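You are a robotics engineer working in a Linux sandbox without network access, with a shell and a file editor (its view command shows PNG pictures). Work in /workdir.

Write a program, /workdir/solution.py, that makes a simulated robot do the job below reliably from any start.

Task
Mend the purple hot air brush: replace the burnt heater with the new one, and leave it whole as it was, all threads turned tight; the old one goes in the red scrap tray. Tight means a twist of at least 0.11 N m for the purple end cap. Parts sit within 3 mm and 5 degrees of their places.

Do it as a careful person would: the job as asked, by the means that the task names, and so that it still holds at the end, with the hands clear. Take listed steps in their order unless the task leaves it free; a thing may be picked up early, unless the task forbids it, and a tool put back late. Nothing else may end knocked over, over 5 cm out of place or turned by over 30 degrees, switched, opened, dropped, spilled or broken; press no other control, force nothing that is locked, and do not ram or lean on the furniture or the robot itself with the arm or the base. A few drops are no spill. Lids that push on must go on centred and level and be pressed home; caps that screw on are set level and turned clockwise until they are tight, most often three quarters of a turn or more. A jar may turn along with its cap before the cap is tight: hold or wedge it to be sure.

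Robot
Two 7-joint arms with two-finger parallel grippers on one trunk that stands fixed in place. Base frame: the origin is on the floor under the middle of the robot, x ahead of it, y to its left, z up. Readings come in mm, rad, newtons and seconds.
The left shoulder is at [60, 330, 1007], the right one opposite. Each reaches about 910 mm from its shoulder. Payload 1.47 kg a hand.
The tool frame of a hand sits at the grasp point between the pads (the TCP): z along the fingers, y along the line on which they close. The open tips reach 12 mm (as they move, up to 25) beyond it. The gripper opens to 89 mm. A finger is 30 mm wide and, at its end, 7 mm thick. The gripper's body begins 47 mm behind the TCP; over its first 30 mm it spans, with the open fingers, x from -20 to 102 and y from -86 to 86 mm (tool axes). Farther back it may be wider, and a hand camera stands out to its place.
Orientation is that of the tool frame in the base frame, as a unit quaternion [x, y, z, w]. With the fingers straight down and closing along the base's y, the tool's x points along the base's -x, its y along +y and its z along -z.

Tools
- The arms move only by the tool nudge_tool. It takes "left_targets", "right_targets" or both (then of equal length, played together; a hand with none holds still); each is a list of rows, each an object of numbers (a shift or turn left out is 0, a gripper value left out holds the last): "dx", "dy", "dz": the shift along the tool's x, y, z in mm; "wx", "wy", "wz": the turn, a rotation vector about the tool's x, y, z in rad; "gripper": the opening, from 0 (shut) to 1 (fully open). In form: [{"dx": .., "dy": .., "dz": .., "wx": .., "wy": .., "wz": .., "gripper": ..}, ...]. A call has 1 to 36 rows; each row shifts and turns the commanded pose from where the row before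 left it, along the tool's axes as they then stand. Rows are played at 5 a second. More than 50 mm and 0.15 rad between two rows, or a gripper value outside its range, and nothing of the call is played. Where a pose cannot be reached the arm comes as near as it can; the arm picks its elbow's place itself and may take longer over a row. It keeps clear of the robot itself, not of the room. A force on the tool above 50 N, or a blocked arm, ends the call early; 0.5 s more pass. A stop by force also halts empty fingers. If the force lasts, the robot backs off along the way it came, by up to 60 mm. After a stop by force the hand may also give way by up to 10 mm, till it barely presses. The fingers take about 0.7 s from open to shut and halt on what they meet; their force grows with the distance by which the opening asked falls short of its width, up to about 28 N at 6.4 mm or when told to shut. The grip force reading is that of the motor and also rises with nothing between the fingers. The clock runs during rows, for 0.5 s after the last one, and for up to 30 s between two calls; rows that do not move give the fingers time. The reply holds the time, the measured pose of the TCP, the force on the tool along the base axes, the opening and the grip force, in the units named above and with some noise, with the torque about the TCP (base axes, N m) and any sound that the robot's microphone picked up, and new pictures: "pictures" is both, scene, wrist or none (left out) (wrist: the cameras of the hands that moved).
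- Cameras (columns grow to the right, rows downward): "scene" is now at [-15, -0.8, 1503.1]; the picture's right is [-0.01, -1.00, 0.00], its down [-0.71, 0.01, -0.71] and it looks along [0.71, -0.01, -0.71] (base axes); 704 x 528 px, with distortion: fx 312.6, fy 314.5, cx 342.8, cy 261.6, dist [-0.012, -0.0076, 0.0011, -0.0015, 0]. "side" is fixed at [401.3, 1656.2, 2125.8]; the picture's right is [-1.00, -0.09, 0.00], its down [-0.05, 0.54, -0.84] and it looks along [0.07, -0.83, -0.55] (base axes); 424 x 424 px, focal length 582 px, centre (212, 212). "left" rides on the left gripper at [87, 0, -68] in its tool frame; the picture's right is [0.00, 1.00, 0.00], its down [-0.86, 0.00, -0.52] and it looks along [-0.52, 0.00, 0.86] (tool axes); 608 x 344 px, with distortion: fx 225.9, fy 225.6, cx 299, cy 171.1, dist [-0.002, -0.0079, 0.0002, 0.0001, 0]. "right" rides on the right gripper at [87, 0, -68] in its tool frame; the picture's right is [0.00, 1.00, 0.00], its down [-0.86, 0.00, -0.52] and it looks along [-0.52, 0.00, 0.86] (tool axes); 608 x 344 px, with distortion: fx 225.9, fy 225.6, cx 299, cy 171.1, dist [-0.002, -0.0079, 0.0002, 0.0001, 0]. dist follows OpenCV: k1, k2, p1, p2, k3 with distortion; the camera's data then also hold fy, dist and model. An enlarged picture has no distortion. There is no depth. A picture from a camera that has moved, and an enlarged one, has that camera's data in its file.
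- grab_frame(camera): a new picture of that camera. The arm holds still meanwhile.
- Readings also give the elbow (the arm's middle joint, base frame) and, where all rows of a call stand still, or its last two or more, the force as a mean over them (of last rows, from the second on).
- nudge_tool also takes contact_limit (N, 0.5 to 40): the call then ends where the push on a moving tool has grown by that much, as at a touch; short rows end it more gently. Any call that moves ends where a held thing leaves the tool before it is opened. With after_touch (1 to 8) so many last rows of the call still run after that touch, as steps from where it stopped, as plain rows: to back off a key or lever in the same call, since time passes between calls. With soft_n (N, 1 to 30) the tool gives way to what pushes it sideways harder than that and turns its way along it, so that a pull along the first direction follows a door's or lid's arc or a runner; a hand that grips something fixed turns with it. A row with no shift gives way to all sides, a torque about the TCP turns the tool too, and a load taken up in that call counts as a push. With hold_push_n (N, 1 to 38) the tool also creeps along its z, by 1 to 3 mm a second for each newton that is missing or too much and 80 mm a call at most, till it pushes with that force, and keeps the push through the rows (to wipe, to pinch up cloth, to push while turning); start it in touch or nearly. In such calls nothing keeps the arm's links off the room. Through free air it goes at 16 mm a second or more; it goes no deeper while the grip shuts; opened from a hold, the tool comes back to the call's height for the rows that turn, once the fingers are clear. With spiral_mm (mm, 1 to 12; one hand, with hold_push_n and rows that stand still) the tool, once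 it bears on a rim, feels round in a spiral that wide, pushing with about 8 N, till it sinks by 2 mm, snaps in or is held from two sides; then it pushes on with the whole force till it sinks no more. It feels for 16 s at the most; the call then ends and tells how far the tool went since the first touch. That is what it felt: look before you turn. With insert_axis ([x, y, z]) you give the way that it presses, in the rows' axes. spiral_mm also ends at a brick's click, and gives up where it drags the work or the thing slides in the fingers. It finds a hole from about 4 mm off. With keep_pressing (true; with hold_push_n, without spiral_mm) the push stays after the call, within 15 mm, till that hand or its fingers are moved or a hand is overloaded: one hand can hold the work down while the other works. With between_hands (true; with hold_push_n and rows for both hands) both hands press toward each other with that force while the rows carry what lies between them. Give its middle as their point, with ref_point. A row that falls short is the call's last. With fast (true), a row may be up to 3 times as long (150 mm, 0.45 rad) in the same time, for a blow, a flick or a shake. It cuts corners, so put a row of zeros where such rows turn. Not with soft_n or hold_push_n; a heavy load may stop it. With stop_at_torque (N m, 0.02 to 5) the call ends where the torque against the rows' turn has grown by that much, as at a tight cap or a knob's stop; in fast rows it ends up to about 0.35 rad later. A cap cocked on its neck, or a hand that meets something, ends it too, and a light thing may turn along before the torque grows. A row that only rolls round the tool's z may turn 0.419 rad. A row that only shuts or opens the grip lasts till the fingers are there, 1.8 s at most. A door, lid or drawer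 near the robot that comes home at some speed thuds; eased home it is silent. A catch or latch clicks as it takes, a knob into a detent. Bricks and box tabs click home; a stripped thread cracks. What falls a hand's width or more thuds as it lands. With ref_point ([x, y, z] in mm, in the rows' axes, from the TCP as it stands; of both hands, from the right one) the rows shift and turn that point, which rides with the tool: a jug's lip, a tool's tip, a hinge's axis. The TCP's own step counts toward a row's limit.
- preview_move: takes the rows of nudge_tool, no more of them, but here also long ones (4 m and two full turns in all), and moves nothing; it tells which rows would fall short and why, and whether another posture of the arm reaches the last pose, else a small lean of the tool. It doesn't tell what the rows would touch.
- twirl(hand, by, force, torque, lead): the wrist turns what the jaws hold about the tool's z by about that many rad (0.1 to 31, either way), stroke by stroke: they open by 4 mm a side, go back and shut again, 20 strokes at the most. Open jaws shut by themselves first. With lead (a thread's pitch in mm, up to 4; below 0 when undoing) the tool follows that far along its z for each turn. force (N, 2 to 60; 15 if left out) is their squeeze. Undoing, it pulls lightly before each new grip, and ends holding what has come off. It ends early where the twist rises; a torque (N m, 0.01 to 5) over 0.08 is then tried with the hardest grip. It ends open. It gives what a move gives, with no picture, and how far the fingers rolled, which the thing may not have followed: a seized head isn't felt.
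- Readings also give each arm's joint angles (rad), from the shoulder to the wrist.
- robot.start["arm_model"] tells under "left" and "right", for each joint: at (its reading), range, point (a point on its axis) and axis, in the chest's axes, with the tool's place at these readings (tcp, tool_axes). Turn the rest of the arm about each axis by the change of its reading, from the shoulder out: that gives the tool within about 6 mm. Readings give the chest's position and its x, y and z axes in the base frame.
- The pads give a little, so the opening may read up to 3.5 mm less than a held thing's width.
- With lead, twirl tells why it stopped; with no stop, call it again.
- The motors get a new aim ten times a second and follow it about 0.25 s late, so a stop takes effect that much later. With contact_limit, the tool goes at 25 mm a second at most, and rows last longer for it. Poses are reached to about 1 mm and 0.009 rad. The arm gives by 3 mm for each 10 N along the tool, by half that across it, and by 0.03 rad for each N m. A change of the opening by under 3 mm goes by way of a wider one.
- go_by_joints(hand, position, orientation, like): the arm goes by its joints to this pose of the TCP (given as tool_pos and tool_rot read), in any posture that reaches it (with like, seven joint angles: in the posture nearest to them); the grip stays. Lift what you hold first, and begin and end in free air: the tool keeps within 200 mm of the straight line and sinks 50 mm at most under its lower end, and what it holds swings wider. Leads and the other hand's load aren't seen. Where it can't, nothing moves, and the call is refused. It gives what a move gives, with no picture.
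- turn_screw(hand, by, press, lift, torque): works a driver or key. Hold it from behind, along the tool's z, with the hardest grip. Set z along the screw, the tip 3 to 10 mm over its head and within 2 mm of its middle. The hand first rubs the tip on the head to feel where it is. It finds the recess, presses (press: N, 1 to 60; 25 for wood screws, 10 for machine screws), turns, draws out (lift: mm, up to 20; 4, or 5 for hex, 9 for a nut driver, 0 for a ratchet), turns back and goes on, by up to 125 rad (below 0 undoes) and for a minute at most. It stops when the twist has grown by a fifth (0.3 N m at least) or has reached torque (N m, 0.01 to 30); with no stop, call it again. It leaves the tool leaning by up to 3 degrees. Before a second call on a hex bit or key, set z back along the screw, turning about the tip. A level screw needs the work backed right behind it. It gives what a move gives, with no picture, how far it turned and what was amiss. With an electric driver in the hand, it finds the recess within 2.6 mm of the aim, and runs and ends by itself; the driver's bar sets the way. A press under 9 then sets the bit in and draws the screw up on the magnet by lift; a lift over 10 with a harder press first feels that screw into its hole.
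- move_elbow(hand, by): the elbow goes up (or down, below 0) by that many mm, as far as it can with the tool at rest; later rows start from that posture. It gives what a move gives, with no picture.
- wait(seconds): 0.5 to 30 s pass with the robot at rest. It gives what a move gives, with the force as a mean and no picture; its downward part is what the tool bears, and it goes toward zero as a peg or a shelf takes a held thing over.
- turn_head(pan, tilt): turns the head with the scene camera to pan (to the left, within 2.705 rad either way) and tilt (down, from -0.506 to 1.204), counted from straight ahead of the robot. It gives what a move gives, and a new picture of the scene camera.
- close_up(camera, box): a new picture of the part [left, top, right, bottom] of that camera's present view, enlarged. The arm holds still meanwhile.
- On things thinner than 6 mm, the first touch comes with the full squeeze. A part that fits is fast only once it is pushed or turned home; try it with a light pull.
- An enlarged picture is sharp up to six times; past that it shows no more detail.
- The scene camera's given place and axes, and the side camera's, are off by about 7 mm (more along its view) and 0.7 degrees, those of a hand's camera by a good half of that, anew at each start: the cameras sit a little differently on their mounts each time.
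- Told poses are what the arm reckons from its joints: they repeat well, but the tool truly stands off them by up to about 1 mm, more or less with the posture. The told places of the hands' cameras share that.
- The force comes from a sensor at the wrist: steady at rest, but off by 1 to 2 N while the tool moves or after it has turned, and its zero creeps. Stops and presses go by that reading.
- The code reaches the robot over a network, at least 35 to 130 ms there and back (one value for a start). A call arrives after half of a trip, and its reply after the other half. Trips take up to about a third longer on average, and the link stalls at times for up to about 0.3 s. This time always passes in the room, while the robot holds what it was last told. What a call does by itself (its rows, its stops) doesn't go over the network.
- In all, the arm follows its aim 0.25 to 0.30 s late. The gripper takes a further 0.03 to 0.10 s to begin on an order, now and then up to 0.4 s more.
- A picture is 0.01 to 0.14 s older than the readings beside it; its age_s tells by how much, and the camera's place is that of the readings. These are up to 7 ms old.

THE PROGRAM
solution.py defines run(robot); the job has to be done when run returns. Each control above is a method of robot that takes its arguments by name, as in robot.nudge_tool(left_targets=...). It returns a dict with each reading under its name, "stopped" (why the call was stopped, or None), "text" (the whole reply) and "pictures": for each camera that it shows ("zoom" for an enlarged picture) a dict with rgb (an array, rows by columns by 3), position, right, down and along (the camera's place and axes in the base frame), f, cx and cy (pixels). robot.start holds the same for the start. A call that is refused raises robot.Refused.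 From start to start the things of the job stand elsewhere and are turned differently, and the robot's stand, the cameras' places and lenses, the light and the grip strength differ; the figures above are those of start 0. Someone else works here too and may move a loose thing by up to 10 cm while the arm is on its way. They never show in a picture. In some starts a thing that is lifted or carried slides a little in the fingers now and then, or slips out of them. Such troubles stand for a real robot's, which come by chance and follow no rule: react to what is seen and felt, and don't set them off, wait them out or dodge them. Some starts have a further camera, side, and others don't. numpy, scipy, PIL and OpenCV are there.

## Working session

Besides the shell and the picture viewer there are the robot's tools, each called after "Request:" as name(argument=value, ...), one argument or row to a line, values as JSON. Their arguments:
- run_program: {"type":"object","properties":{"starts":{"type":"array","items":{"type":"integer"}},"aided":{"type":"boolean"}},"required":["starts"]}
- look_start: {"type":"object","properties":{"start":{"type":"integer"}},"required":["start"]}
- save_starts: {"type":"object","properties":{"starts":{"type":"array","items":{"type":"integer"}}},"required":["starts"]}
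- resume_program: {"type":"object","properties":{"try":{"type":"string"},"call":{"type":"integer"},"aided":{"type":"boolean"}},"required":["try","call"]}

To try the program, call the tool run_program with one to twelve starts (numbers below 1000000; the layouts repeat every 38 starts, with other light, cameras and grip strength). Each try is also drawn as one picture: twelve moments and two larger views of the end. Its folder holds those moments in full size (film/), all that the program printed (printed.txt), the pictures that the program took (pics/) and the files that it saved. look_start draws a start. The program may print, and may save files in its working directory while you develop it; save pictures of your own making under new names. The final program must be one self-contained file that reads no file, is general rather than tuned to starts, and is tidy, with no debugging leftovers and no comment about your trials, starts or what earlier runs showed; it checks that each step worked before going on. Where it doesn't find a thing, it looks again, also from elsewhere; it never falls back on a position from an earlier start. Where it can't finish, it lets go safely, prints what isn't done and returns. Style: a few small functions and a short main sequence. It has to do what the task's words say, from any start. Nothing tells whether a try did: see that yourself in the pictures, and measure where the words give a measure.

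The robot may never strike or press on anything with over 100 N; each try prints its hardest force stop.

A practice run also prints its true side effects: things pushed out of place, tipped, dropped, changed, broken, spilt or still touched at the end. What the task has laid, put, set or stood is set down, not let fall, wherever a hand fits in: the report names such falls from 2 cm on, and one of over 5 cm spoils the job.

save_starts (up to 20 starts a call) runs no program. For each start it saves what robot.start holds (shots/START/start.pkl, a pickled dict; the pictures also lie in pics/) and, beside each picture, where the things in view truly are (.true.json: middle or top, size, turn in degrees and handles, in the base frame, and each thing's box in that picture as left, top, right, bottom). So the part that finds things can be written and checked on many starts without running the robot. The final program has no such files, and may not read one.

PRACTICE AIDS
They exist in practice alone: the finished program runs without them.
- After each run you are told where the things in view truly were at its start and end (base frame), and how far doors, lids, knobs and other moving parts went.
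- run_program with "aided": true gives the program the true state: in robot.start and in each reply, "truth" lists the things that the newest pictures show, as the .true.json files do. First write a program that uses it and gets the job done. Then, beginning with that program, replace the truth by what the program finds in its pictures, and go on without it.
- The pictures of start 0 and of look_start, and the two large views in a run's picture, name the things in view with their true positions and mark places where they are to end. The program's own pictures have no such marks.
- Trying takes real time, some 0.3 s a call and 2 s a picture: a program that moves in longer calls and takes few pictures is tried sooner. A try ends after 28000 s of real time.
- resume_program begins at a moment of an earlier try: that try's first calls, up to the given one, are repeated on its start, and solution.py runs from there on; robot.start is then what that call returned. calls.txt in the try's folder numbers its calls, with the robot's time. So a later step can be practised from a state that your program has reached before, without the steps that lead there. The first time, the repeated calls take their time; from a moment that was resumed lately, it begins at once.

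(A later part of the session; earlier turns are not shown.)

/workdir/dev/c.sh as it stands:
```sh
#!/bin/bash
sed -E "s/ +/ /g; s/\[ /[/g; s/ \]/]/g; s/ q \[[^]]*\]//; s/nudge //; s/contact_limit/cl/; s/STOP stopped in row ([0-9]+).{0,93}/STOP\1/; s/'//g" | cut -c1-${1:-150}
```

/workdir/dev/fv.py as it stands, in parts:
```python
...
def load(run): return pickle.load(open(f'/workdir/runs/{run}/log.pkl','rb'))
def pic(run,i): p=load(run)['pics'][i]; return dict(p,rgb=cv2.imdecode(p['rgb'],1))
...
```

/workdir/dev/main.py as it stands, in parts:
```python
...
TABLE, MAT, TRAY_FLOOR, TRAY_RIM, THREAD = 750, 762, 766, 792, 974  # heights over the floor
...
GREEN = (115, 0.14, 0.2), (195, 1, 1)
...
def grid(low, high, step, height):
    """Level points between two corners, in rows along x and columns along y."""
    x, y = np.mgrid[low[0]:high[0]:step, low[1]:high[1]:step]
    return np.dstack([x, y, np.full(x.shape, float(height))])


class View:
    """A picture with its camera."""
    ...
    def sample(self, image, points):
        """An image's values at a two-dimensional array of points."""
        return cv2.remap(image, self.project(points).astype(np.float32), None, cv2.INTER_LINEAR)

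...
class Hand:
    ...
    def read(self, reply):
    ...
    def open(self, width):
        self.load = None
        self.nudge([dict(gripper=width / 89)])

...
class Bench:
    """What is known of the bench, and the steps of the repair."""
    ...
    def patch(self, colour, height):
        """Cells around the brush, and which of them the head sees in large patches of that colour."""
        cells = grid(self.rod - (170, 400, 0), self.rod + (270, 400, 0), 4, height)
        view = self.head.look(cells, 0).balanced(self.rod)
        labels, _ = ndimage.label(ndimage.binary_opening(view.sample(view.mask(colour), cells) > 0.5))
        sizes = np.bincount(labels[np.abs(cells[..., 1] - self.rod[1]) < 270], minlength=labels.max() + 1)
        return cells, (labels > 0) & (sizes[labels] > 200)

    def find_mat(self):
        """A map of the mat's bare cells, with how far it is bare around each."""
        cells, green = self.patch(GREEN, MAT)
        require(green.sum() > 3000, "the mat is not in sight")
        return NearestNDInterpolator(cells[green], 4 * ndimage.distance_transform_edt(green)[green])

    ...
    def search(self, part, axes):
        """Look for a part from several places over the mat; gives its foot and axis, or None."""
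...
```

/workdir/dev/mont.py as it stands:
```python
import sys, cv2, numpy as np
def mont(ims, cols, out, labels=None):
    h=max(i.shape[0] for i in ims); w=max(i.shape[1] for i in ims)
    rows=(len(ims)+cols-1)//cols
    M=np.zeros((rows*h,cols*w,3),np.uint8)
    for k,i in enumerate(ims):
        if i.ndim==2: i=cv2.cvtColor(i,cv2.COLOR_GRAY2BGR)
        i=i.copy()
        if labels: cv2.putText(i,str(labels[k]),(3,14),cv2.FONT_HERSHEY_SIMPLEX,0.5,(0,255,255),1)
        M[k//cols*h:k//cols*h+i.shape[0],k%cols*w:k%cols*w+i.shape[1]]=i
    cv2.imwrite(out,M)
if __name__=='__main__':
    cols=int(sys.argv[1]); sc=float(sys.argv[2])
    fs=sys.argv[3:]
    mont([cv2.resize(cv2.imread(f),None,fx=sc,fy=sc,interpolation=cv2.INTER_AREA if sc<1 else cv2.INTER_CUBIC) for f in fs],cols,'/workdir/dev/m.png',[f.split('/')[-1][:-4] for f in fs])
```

View /workdir/runs/036_start20/film.png

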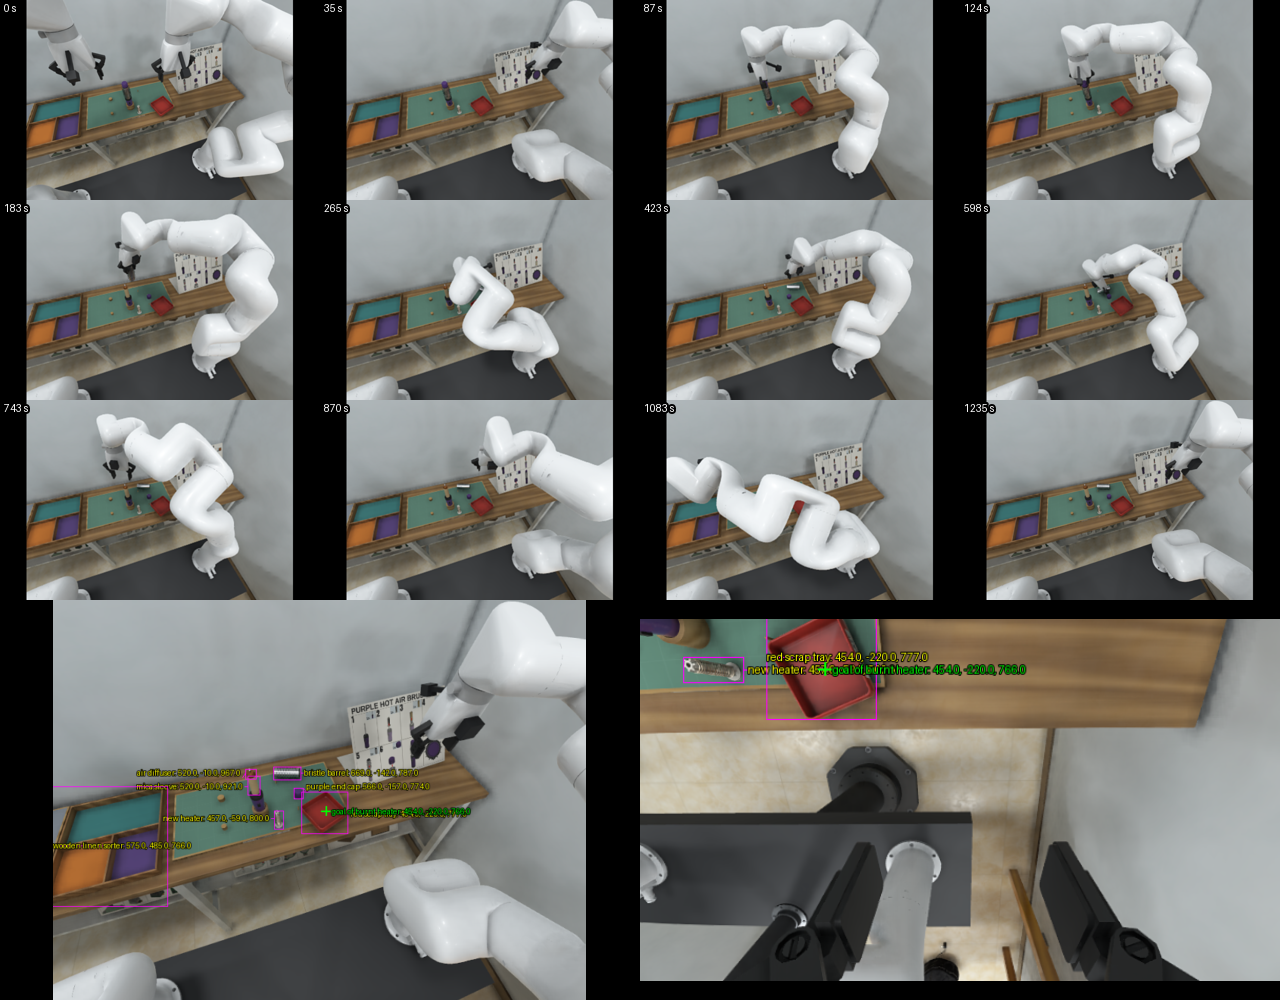

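```bash
cd /workdir; cat runs/036_start20/printed.txt | dev/c.sh 200 | grep -v "^ f" | awk '/S\[489.6\]/{p=1} p' | head -80; cat dev/x8.py; cat dev/b.sh; cat dev/ed.py
```

```text
S[489.6] stand_up [bristle barrel]
 m[506.6] r n11 [320.5 -429.8 1118.5 0.1 10.2] F [0. 0.5 -0.4] Tz -0.01 w 80.3 
 m[510.8] r go_by n0 [320. -430.5 1119.6 0.1 9.9] F [0. -0.2 -0.5] Tz 0.0 w 80.3 
 m[511.6] r n1 {cl: 15} [320.6 -429. 1120.7 -0.3 10.2] F [0. 0.2 0.2] Tz -0.01 w 80.3 
 m[512.5] r n1 [320.6 -429.1 1120.6 -0.2 10.2] F [0. 0.2 0.1] Tz -0.01 w 80.3 
 m[515.4] r n3 [389. -332.2 1129.6 6.7 10.] F [-0.4 0. 0.] Tz 0.0 w 80.3 
 m[517.2] r n5 [499.6 -226.1 1052.4 4. 10.1] F [0.4 0. -0.1] Tz -0.01 w 80.3 
 m[519.5] r n8 [636.4 -214.9 894.8 -48.9 9.9] F [-0.3 -0.2 -0.1] Tz 0.01 w 80.3 
 m[521.6] r n4 [610.6 -194.4 905.7 -21.2 10.2] F [-0.2 -0.2 -0.2] Tz 0.0 w 80.3 
 m[524.6] r n12 [636.8 -215.3 898.6 61.2 10.1] F [-0.3 0.2 -0.4] Tz -0.02 w 80.3 
 r choose_righting (right, array([646.6, -190.2, 789.6, 69.7, 0.]), array([641.6, -133.6, 762.]), 0)
 m[534.6] r n1 [636.8 -215.3 898.4 61.2 10.1] F [-0.1 -0.2 0.] Tz 0.0 w 63.2 
 m[535.7] r n2 [646.2 -190.5 885.7 69.6 -0.] F [-0.2 -0.1 -0.1] Tz -0.01 w 63.2 
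 m[540.9] r n23 {cl: 6} [646.1 -190.5 798. 69.6 -0.1] F [0.1 0.1 0.] Tz 0.02 w 63.2 
 m[543.7] r n11 {cl: 3.5} [646.4 -190.6 782.3 69.6 -0.] F [0.2 0.3 0.5] Tz -0.02 w 63.2 
 m[544.4] r n1 [646.3 -190.3 784.3 69.6 -0.1] F [-0.1 0.2 -0.3] Tz -0.01 w 63.2 
 m[546.1] r n1 [646.5 -190. 785.1 69.6 -0.] F [-0.6 0.2 2.4] Tz 0.0 w 47.3 
 m[548.3] r n8 [646.6 -190.6 892.7 69.5 0.1] F [0. 0. -0.8] Tz -0.01 w 47.3 
 m[549.8] r n2 [643. -123.9 898.6 61. 6.1] F [-0.2 0.1 -0.9] Tz -0.01 w 47.3 
 m[551.4] r n5 [639.4 -108.4 895.1 94.9 0.] F [0. 0.2 -1.1] Tz -0.01 w 47.3 
 m[557.2] r n26 {cl: 6} [639. -108.8 795.3 94.8 0.1] F [0. 0. -0.6] Tz 0.0 w 47.3 
 m[558.4] r n11 {cl: 3.5} [638.9 -108.7 794.8 94.8 0.1] F [-0.7 -0.3 -0.3] Tz 0.01 w 47.3 STOP3l 
 m[559.5] r n1 [639. -108.7 794.8 94.8 0.1] F [0.1 0. -0.2] Tz -0.01 w 63.2 
 m[560.5] r n1 [638.9 -108.7 794.8 94.8 0.1] F [0.1 0. 0.] Tz 0.0 w 80.3 
 m[562.5] r n7 [638.3 -109. 885.6 94.8 0.2] F [0.1 0.3 -0.2] Tz 0.0 w 80.3 
 m[567.3] r n17 [601. -143.6 913.1 -22. 10.7] F [0.2 0.6 0.2] Tz -0.02 w 80.3 
 m[568.5] r n3 [640.5 -134.1 906. -41.2 15.] F [0.1 0.7 0.5] Tz -0.03 w 80.3 
 m[571.2] r n7 [603.9 -134.5 911.7 1.1 10.8] F [0.2 1.1 0.3] Tz -0.04 w 80.3 
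 m[573.5] r n9 [641.7 -133.7 905.4 58.7 10.2] F [0.4 0.7 0.1] Tz 0.0 w 80.3 
 r choose_righting (right, array([637.4, -147. , 793.9, -84.1, 20.]), array([641.6, -133.6, 762.]), 20)
 m[583.2] r n1 [641.6 -133.8 905.8 58.5 10.] F [0.3 0.5 0.] Tz -0.01 w 63.2 
 m[586.7] r n10 [616.6 -128.3 923.9 -7.3 18.5] F [0.4 0.7 0.1] Tz -0.04 w 63.2 
 m[589.6] r n11 [637.2 -147.3 892.8 -83.9 19.8] F [-0.1 0.1 -0.2] Tz 0.0 w 63.2 
 m[594.8] r n23 {cl: 6} [637.2 -146.2 801.7 -83.8 19.7] F [0.2 -0.1 -0.2] Tz -0.02 w 63.2 
 m[597.6] r n11 {cl: 3.5} [637. -146.2 786.1 -83.9 19.7] F [0.2 0.1 0.4] Tz 0.0 w 63.2 
 m[598.3] r n1 [636.9 -146.3 787.9 -83.9 19.7] F [-0.1 0.2 0.] Tz 0.0 w 63.2 
 m[599.8] r n1 [637. -146.1 788.4 -83.8 19.7] F [-0.8 -0.4 2.5] Tz -0.01 w 48.4 
 m[602.0] r n8 [636.6 -145.8 892.6 -84.1 20.] F [-0.4 -0.4 -1.1] Tz 0.0 w 48.4 
 m[603.4] r n4 [638.3 -143.9 889.1 -105. 20.1] F [-0.1 -0.4 -1.] Tz 0.0 w 48.4 
 m[608.6] r n23 {cl: 6} [638.6 -145.2 801.1 -105.2 19.8] F [0.8 0.5 2.4] Tz -0.03 w 48.4 
 m[609.9] r n11 {cl: 3.5} [638.4 -145.4 799.7 -105. 19.6] F [0.2 0. -0.9] Tz -0.02 w 48.4 STOP4l 
 m[610.8] r n1 [638.4 -145.2 800.3 -105.1 20.1] F [0.4 -0.1 0.] Tz -0.02 w 62.4 
 m[611.8] r n1 [638.6 -145.3 800.4 -105. 20.2] F [0.4 0.2 0.2] Tz -0.02 w 79.6 
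 m[613.6] r n6 [638.3 -144.9 881.4 -104.9 20.] F [0.3 -0.1 -0.3] Tz -0.02 w 79.6 
 m[616.1] r n10 [642.4 -132.6 908.6 -41.5 14.9] F [0.3 0.7 0.5] Tz -0.04 w 79.6 
 m[618.9] r n7 [620.3 -108.7 918.4 2.2 10.7] F [0.8 0.8 0.4] Tz -0.03 w 79.6 
 m[621.2] r n9 [641.8 -132.8 908.2 58.6 10.] F [0.6 0.4 0.2] Tz 0.0 w 79.6 
Setback: the bristle barrel does not lie where it seemed to.
 m[634.4] r n8 [432.7 -275. 1093.3 65.7 10.1] F [0.4 0.4 0.4] Tz 0.0 w 79.6 
 m[636.9] r n10 [319.7 -429.3 1121.4 0. 10.] F [0.6 0.7 0.1] Tz -0.02 w 79.6 
 m[638.5] r go_by n0 [320. -430.5 1119.8 -0.1 9.9] F [0.6 0.9 0.8] Tz -0.03 w 79.6 
 m[639.3] r n1 {cl: 15} [320.1 -429.5 1120.4 -0.1 10.] F [0. 0.2 0.] Tz 0.0 w 79.6 
S[639.3] take_off [bristle barrel]
S[639.3] search [bristle barrel]
 m[640.1] r n1 [320. -429.6 1120.4 -0.1 10.] F [0. 0. -0.1] Tz 0.0 w 79.6 
 m[644.1] r n17 [497.8 222. 1060.6 1.1 34.7] F [0. -0.3 0.2] Tz 0.02 w 79.6 
 m[644.9] r n1 [500. 219.6 1058. 1.3 35.4] F [-0.3 -0.1 -0.1] Tz 0.01 w 79.6 
 m[646.2] r n1 [499.8 219.8 1057.9 1.4 35.3] F [0. 0. 0.1] Tz 0.0 w 79.6 
 m[648.8] r n10 [400.8 -130. 1058. 1.1 35.5] F [0.2 -0.1 -0.2] Tz 0.0 w 79.6 
 m[650.4] r n1 [401.1 -129.5 1058.1 1.1 35.4] F [-0.1 -0.1 -0.1] Tz 0.01 w 79.6 
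 m[653.2] r n7 [401.5 138.6 1057.6 4.6 35.4] F [0.1 -0.2 0.2] Tz 0.03 w 79.6 
 m[654.7] r n1 [398.9 141.5 1058.6 4.3 34.8] F [-0.2 -0.2 -0.3] Tz 0.02 w 79.6 
 m[656.0] r n1 [399. 141.4 1058.5 4.3 34.8] F [0. -0.2 -0.3] Tz 0.01 w 79.6 
 m[657.9] r n5 [338.4 -8.2 1058. -1.5 34.9] F [-0.1 0. -0.1] Tz 0.01 w 79.6 
 m[659.0] r n1 [338.5 -8.1 1058. -1.4 34.9] F [0. -0.2 -0.1] Tz 0.02 w 79.6 
 m[661.2] r n7 [519.7 -9.6 1049. -25.1 -0.1] F [0.3 -0.2 -0.5] Tz -0.01 w 79.6 
 m[665.4] r n18 [519.7 -9.2 1050.1 94.9 0.1] F [-0.1 -0.8 -0.5] Tz -0.01 w 79.6 
S[665.4] search [bristle barrel]
 m[666.5] r n1 [519.7 -8.9 1050.2 94.8 0.1] F [-0.5 -0.6 -0.4] Tz 0.0 w 79.6 
 m[670.1] r n15 [500.4 219. 1059.2 1.3 34.9] F [0.3 -0.6 -0.1] Tz 0.01 w 79.6 
S[670.1] stand_up [bristle barrel]
 m[691.2] r n17 [318.6 -430.3 1119.3 -0. 9.9] F [0.3 0. -0.3] Tz -0.01 w 79.6 
 m[692.2] r go_by n0 [319.6 -429.9 1119.5 -0.1 9.8] F [0. 0. 0.2] Tz -0.01 w 79.6 
 m[693.0] r n1 {cl: 15} [320.8 -430.6 1120.9 -0.1 10.4] F [0.2 0.1 0.1] Tz -0.01 w 79.6 
 m[693.9] r n1 [320.5 -430.6 1120.8 -0.1 10.3] F [0.2 -0.1 0.] Tz 0.0 w 79.6 
 m[697.3] r n6 [446.5 -254.3 1073.6 18.6 19.4] F [0.4 0.1 0.2] Tz 0.01 w 79.6 
 m[699.5] r n8 [668.5 -146.6 895.9 -33.2 35.1] F [0.1 -0.3 0.1] Tz 0.02 w 79.6 
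 m[701.5] r n4 [638.5 -110.5 903.1 -10.2 26.3] F [0.1 -0.1 -0.2] Tz 0.01 w 79.6 
 m[704.2] r n7 [667.3 -144.4 896.2 36.9 35.1] F [-0.1 -0.3 0.4] Tz 0.02 w 79.6 
 m[705.8] r n1 [668.6 -148. 895.5 36.9 35.1] F [0.1 0. -0.4] Tz 0.01 w 79.6 

wrap(Bench, 'choose_righting', lambda s, o: (o[0].side, *o[1:]))
def _run(robot):
    b = Bench(robot); b.persist(b.survey); tray = b.find_tray()
    rng = np.random.default_rng(int(robot.start['left_tool_pos'][0] * 10))
    b.persist(b.locate, HEATER)
    for p in (CAP, BARREL, DIFFUSER, SLEEVE):
        b.persist(b.take_off, p)
    b.persist(b.scrap, BURNT)
    def show(tag):
        t = b.head.look_at(CAP, b.rod - 200 * UP, 400).picture['truth'].get(NAMES.get(part.name, part.name))
        print('Setback:', tag, t and (np.round(t['centre'] - b.rod * (1, 1, 0)).astype(int).tolist(), t['tilt']))
    def drop():
        for _ in range(10000):
            spot = rng.uniform(b.mat[0] + (60, 90, 0), b.mat[1] - (70, 110, 0))
            if 80 < np.linalg.norm((spot - b.rod)[:2]) < 220 and np.linalg.norm(spot - tray) > 110 and all(np.linalg.norm((spot - f)[:2]) > 60 for p, f in b.feet.items() if p is not part): break
        hand = b.pick(part, spot)
        if part.squat:
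            b.travel(hand, np.r_[spot + 110 * UP, hand.azimuth(spot) + rng.uniform(-50, 50), rng.uniform(55, 75)])
        else:
            b.bring(hand, spot + 25 * UP)
            pose = hand.pose; pose[4] += 36 * rng.choice([-1, 1]); pose[3] += rng.uniform(-20, 20)
            hand.move(pose)
        hand.open(part.width + SLACK)
    fails = 0
    parts = [CAP, DIFFUSER, BARREL, SLEEVE, HEATER]
    for n in rng.permutation(5):
        part = parts[n]
        b.tried = []
        if not b.persist(drop): continue
        b.persist(b.clear_hands); show('X ' + part.name)
        ok = b.persist(b.locate, part)
        b.persist(b.clear_hands); show('->')
        fails += not ok
        if fails > 1: break
#!/bin/bash
cd /workdir; cat dev/main.py dev/hooks.py $@ > solution.py; python3 -c "import solution"
def sub(*pairs, f='/workdir/dev/main.py'):
    s=open(f).read()
    for a,b in zip(pairs[::2],pairs[1::2]):
        assert s.count(a)==1,(s.count(a),a)
        s=s.replace(a,b)
    open(f,'w').write(s)
def between(a,b,new,f='/workdir/dev/main.py'):
    s=open(f).read(); assert s.count(a)==1,(s.count(a),a); i=s.index(a); j=s.index(b,i+1)
    open(f,'w').write(s[:i]+new+s[j:])
```

```bash
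cd /workdir; ls runs/036_start20/ runs/036_start20/film; ls dev; grep -n "" runs/036_start20/calls.txt | sed -n '95,135p' | cut -c1-160
```

```text
runs/036_start20/:
calls.txt
film
film.png
log.pkl
pics
printed.txt
solution.py

runs/036_start20/film:
00_0s.png
01_35s.png
02_87s.png
03_124s.png
04_183s.png
05_265s.png
06_423s.png
07_598s.png
08_743s.png
09_870s.png
10_1083s.png
11_1235s.png
b.sh
c.sh
cal.pkl
e1.py
e10.py
e11.py
e12.py
e13.py
e14.py
e15.py
e16.py
e2.py
e3.py
e4.py
e5.py
e6.py
e7.py
e8.py
e9.py
ed.py
fk.py
fv.py
hooks.py
lg.py
lib0.py
m.png
m1.png
main.py
main_v1.py
main_v2.py
main_v3.py
main_v4.py
main_v5.py
main_v6.py
main_v7.py
main_v8.py
mont.py
p.sh
s.sh
s2.sh
t1.py
t10.py
t11.py
t12.py
t13.py
t14.py
t15.py
t16.py
t17.py
t18.py
t19.py
t2.py
t20.py
t21.pkl
t21.py
t22.py
t23.py
t24.py
t25.py
t3.py
t4.py
t5.py
t6.py
t7.py
t8.py
t9.py
util.py
vis.py
wide.pkl
x1.py
x2.py
x3.py
x4.py
x5.py
x6.py
x7.py
x8.py
95:95 154.5 s close_up
96:96 155.5 s nudge_tool
97:97 158.8 s nudge_tool
98:98 158.8 s close_up
99:99 163.0 s nudge_tool
100:100 163.0 s close_up
101:101 164.4 s nudge_tool
102:102 167.0 s nudge_tool
103:103 171.3 s nudge_tool
104:104 172.8 s nudge_tool
105:105 174.4 s nudge_tool
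106:106 179.4 s nudge_tool
107:107 180.4 s nudge_tool
108:108 182.9 s nudge_tool
109:109 185.2 s nudge_tool
110:110 185.3 s close_up
111:111 186.4 s nudge_tool
112:112 187.6 s nudge_tool
113:113 191.0 s nudge_tool
114:114 192.9 s nudge_tool
115:115 193.7 s go_by_joints
116:116 194.5 s nudge_tool
117:117 194.6 s close_up
118:118 195.6 s nudge_tool
119:119 199.2 s nudge_tool
120:120 199.2 s close_up
121:121 200.5 s nudge_tool
122:122 202.2 s nudge_tool
123:123 202.3 s close_up
124:124 203.5 s nudge_tool
125:125 205.8 s nudge_tool
126:126 205.9 s close_up
127:127 207.0 s nudge_tool
128:128 209.6 s nudge_tool
129:129 209.7 s close_up
130:130 210.2 s close_up
131:131 210.3 s close_up
132:132 211.2 s nudge_tool
133:133 213.2 s nudge_tool
134:134 213.2 s close_up
135:135 217.4 s nudge_tool
```

```bash
cd /workdir; cat dev/fv.py | head -40; ls runs/036_start20/pics | sed -n '130,160p'; python3 dev/fv.py 620 2 036_start20:p63,p71,p72,p73 2>&1 | tail -3
```

```text
"""fv.py size cols run:fit,fit ... -> dev/m.png ; 'p12' shows picture 12"""
import sys,pickle,functools,glob; sys.path.insert(0,'/workdir/dev')
from main import *
from mont import mont
np.set_printoptions(precision=2,suppress=True,linewidth=200)
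PARTS={p.name:p for p in list(globals().values()) if isinstance(p,Part)}
@functools.lru_cache(3)
def load(run): return pickle.load(open(f'/workdir/runs/{run}/log.pkl','rb'))
def pic(run,i): p=load(run)['pics'][i]; return dict(p,rgb=cv2.imdecode(p['rgb'],1))
def views(run,f):
    out=[]
    for i,(e,a) in zip(f['ids'],f['cams']):
        v=View(pic(run,i),np.zeros(6)); v.eye,v.axes=e,a; out.append(v)
    return out
def draw(part,foot,axis,v,crop):
    im=v.rgb[:,:,::-1].copy(); px=v.project(outline(part,foot,axis,v)[0])
    c=(px.min(0)+px.max(0))/2; h=max(np.ptp(px,axis=0).max()/2*1.3,45); k=crop/2/h
    im=cv2.warpAffine(im,np.array([[k,0,crop/2-k*c[0]],[0,k,crop/2-k*c[1]]]),(crop,crop),flags=cv2.INTER_CUBIC); px=(px-c)*k+crop/2
    for p in px: cv2.circle(im,tuple(int(x*16) for x in p),10,(0,255,255),-1,cv2.LINE_AA,4)
    return im
if __name__=='__main__':
    size,cols=int(sys.argv[1]),int(sys.argv[2]); ims=[];L=[]
    for a in sys.argv[3:]:
        run,fs=a.split(':')
        for k in fs.split(','):
            if k[0]=='p':
                im=pic(run,int(k[1:]))['rgb'][:,:,::-1]; s=size/im.shape[1]; ims.append(cv2.resize(im,None,fx=s,fy=s,interpolation=cv2.INTER_AREA)); L.append(run[4:]+k); continue
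            f=load(run)['fits'][int(k)]
            for v in views(run,f): ims.append(draw(PARTS[f['part']],*f['out'][:2],v,size)); L.append(f"{run[9:]} f{k} {f['out'][2]:.2f}")
    mont(ims,cols,'/workdir/dev/m.png',L)
291_zoom.png
294_zoom.json
294_zoom.png
296_zoom.json
296_zoom.png
299_zoom.json
299_zoom.png
300_zoom.json
300_zoom.png
302_zoom.json
302_zoom.png
303_zoom.json
303_zoom.png
304_zoom.json
304_zoom.png
308_zoom.json
308_zoom.png
309_zoom.json
309_zoom.png
314_zoom.json
314_zoom.png
317_zoom.json
317_zoom.png
336_zoom.json
336_zoom.png
339_zoom.json
339_zoom.png
356_zoom.json
356_zoom.png
359_zoom.json
359_zoom.png
```

View /workdir/dev/m.png

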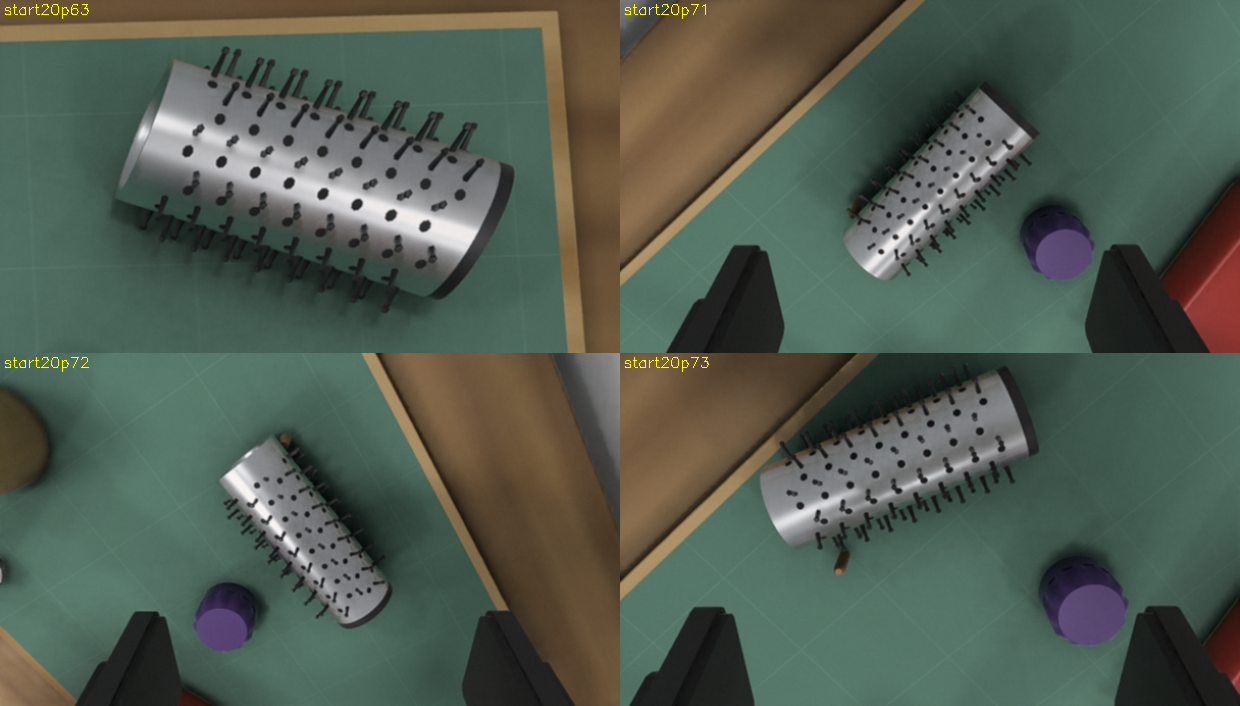

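```bash
cd /workdir; cp dev/main.py dev/main_v9.py; cat dev/hooks.py; cat dev/x7.py; cat dev/t25.py
```

```text
# ---- development logging ----
import pickle, time, traceback
np.set_printoptions(precision=1, suppress=True, linewidth=200)
LOG = dict(pics=[], fits=[]); NOW = [0.0]; TRUE = {}
NAMES = {'end cap': 'purple end cap'}
class Spy:
    def __init__(s, r): s._r = r; s.start = r.start; s.Refused = r.Refused
    def __getattr__(s, name):
        f = getattr(s._r, name)
        def call(**kw):
            r = f(**kw)
            NOW[0] = r.get('time_s', NOW[0])
            if 'zoom' in r.get('pictures', {}):
                p = r['pictures']['zoom']; p['id'] = len(LOG['pics']); p['cam'] = kw['camera']; p['t'] = NOW[0]
                p['truth'] = {t['name']: t for t in r.pop('truth', [])}
                LOG['pics'].append(dict(p, rgb=cv2.imencode('.png', p['rgb'])[1]))
            side = kw.get('hand') or next((k[:-8] for k in kw if k.endswith('_targets')), None)
            if side:
                opts = {k: v for k, v in kw.items() if not isinstance(v, list) and k != 'hand'}
                extra = [l for l in r['text'].split('\n') if not l.startswith(('left', 'right', 'chest', 'head ', 'time_s', 'truth', 'stopped in'))]
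                e = Rotation.from_quat(r[side + '_tool_rot']).as_euler('xyz', degrees=True)
                print(f"  m[{NOW[0]}] {side[0]} {name[:5]} n{len(kw.get(side + '_targets', []))}", opts or '', np.r_[r[side + '_tool_pos'], e[2], -e[1]], 'F', np.array(r[side + '_contact_force']), 'Tz', r[side + '_torque'][2], 'w', r[side + '_gripper_width'], 'q', np.array(r[side + '_joint angles']), 'STOP ' + r['stopped'][:110] if r['stopped'] else '', extra or '')
            return r
        return call
_fit = fit
def fit(part, foot, axis, views, freedoms, hinge=EY):
    t = time.process_time(); out = _fit(part, foot, axis, views, freedoms, hinge)
    tr = views[-1].picture.get('truth', {}).get(NAMES.get(part.name, part.name))
    err = '' if not tr else f"err {out[0] + out[1] * part.length / 2 - tr['centre']} tilt {tr['tilt']} yaw {tr['yaw']}"
    ids = [v.picture['id'] for v in views]
    print(f" f{len(LOG['fits'])} {part.name} {views[0].picture['cam'][0]}{ids} k{len(freedoms)}", out[0], 'd', out[0] - foot, 'lean %.1f' % np.degrees(np.arccos(min(1, out[1] @ axis / np.linalg.norm(axis) ** 2))), 's %.2f' % out[2], err)
    LOG['fits'].append(dict(part=part.name, foot=foot, axis=axis, ids=ids, cams=[(v.eye, v.axes) for v in views], freedoms=freedoms, hinge=hinge, out=out))
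    return out
def wrap(cls, name, show=False):
    f = getattr(cls, name)
    def g(s, *a, **k):
        if not show: print(f"S[{NOW[0]}] {name}", [x.name for x in a if isinstance(x, Part)])
        out = f(s, *a, **k)
        if show: print(f" r {name}", show(s, out))
        return out
    g.__name__ = name; setattr(cls, name, g)
for n in 'survey unscrew_cap take_off scrap put_on tighten_cap search stand_up thread set_down'.split(): wrap(Bench, n)
for n in 'find_tray'.split(): wrap(Bench, n, lambda s, o: (o, LOG['pics'][-1]['truth'].get('scrap', {}).get('top')))
wrap(Bench, 'choose_grasp', lambda s, o: (o[0].side, o[1]))
wrap(Hand, 'lift', lambda s, o: o)
wrap(Camera, 'calibrate', lambda s, o: (s.name, o, s.mount_error * [1, 1, 1, 573, 573, 573]))
_run = run
def run(robot):
    try: _run(Spy(robot))
    except Exception: print('CRASH', traceback.format_exc())
    pickle.dump(LOG, open('log.pkl', 'wb')); print('END', NOW[0], 'cpu', round(time.process_time()), ' ' * 2500)

wrap(Bench, 'choose_righting', lambda s, o: (o[0].side, *o[1:]))
wrap(Hand, 'wring', lambda s, o: o)
from fv import *
import os
from multiprocessing import Pool
def work(run):
    L=load(run); out=[]
    for k,f in enumerate(L['fits']):
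        if len(f['ids'])!=1 or len(f['freedoms'])!=4 or abs(f['hinge'][2])>.5 or f['part']!='bristle barrel': continue
        vs=views(run,f); part=PARTS[f['part']]; tr=vs[0].picture['truth'].get(part.name)
        foot,axis,hinge=f['foot'],f['axis'],f['hinge']; ahead=np.cross(hinge,axis); kept=L['fits'][k-1]['out']
        fr=[shift(hinge, 1, 0), shift(ahead, 1, 12), shift(axis, 3, 14 + part.depth / 2), lean(part, 1.5, part.length / 5)]
        s=fit(part, foot - 0.9 * part.depth * axis, axis, vs, fr, hinge)
        e=lambda o:(o[0]+o[1]*50-tr['centre']).round(0)
        if s[2]>kept[2]+.05 or np.abs(e(kept)).max()>3: out.append(f"{run[9:]} f{k} kept {kept[2]:.2f} {e(kept)} slid {s[2]:.2f} {e(s)}")
    return out
if __name__=='__main__':
    with Pool(6) as p:
        for o in p.map(work,[os.path.basename(d) for d in sorted(glob.glob('/workdir/runs/03[15]_*'))]+['033_start355']):
            if o: print('\n'.join(o))
```

```bash
cd /workdir/dev; cat > t26.py <<'E'
from fv import *
import re
def bench(run):
    L=load(run); txt=open(f'/workdir/runs/{run}/printed.txt').read()
    m=re.search(r"calibrate \('scene', array\((.*?)\), array\((.*?)\)\)",txt)
    rod=np.array(eval(m.group(1))); err=np.array(eval(m.group(2)))/[1,1,1,573,573,573]
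    ids=[p['id'] for p in L['pics'] if p['cam']=='scene']
    cal=[f for f in L['fits'] if L['pics'][f['ids'][0]]['cam']=='scene'][1]['ids'][0]
    b=Bench.__new__(Bench); b.rod=rod; b.feet={}; b.turn=0; b.tried=[]
    class H:
        def look(s,*a): return View(pic(run,cal+1),err)
    b.head=H(); b.bare=b.find_mat()
    b.hands=[]
    for side in('left','right'):
        h=Hand.__new__(Hand); h.side=side; h.sign=1 if side=='left' else -1; h.shoulder=np.array([60,330*h.sign,1007]); h.load=None; h.width=80; b.hands.append(h)
    return b
if __name__=='__main__':
    ims=[]
    for run in ['036_start%d'%n for n in (20,21,22,23)]:
        b=bench(run); cells,green=b.patch(GREEN,MAT); print(run,b.rod,b.mat)
        v=b.head.look(); c=grid(b.rod-(170,400,0),b.rod+(270,400,0),4/3,MAT)
        ims.append(v.sample(v.rgb,c)[::-1,::-1,::-1].copy())
        d=(np.minimum(4*ndimage.distance_transform_edt(green),50)*5).astype(np.uint8)[::-1,::-1]
        ims.append(cv2.cvtColor(cv2.resize(d,None,fx=3,fy=3,interpolation=0),cv2.COLOR_GRAY2BGR))
    mont(ims,2,'m.png',['']*8)
E
python3 t26.py
```

```text
036_start20 [519.4  -9.7 974.1] [[ 441.4 -297.7  762. ]
 [ 697.4  278.3  762. ]]
036_start21 [619.6 139.3 974. ] [[ 537.6 -152.7  762. ]
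 [ 797.6  431.3  762. ]]
036_start22 [519.5 189.8 973.8] [[437.5 -98.2 762. ]
 [705.5 481.8 762. ]]
036_start23 [520.8 139.4 974.1] [[ 430.8 -160.6  762. ]
 [ 698.8  435.4  762. ]]
```

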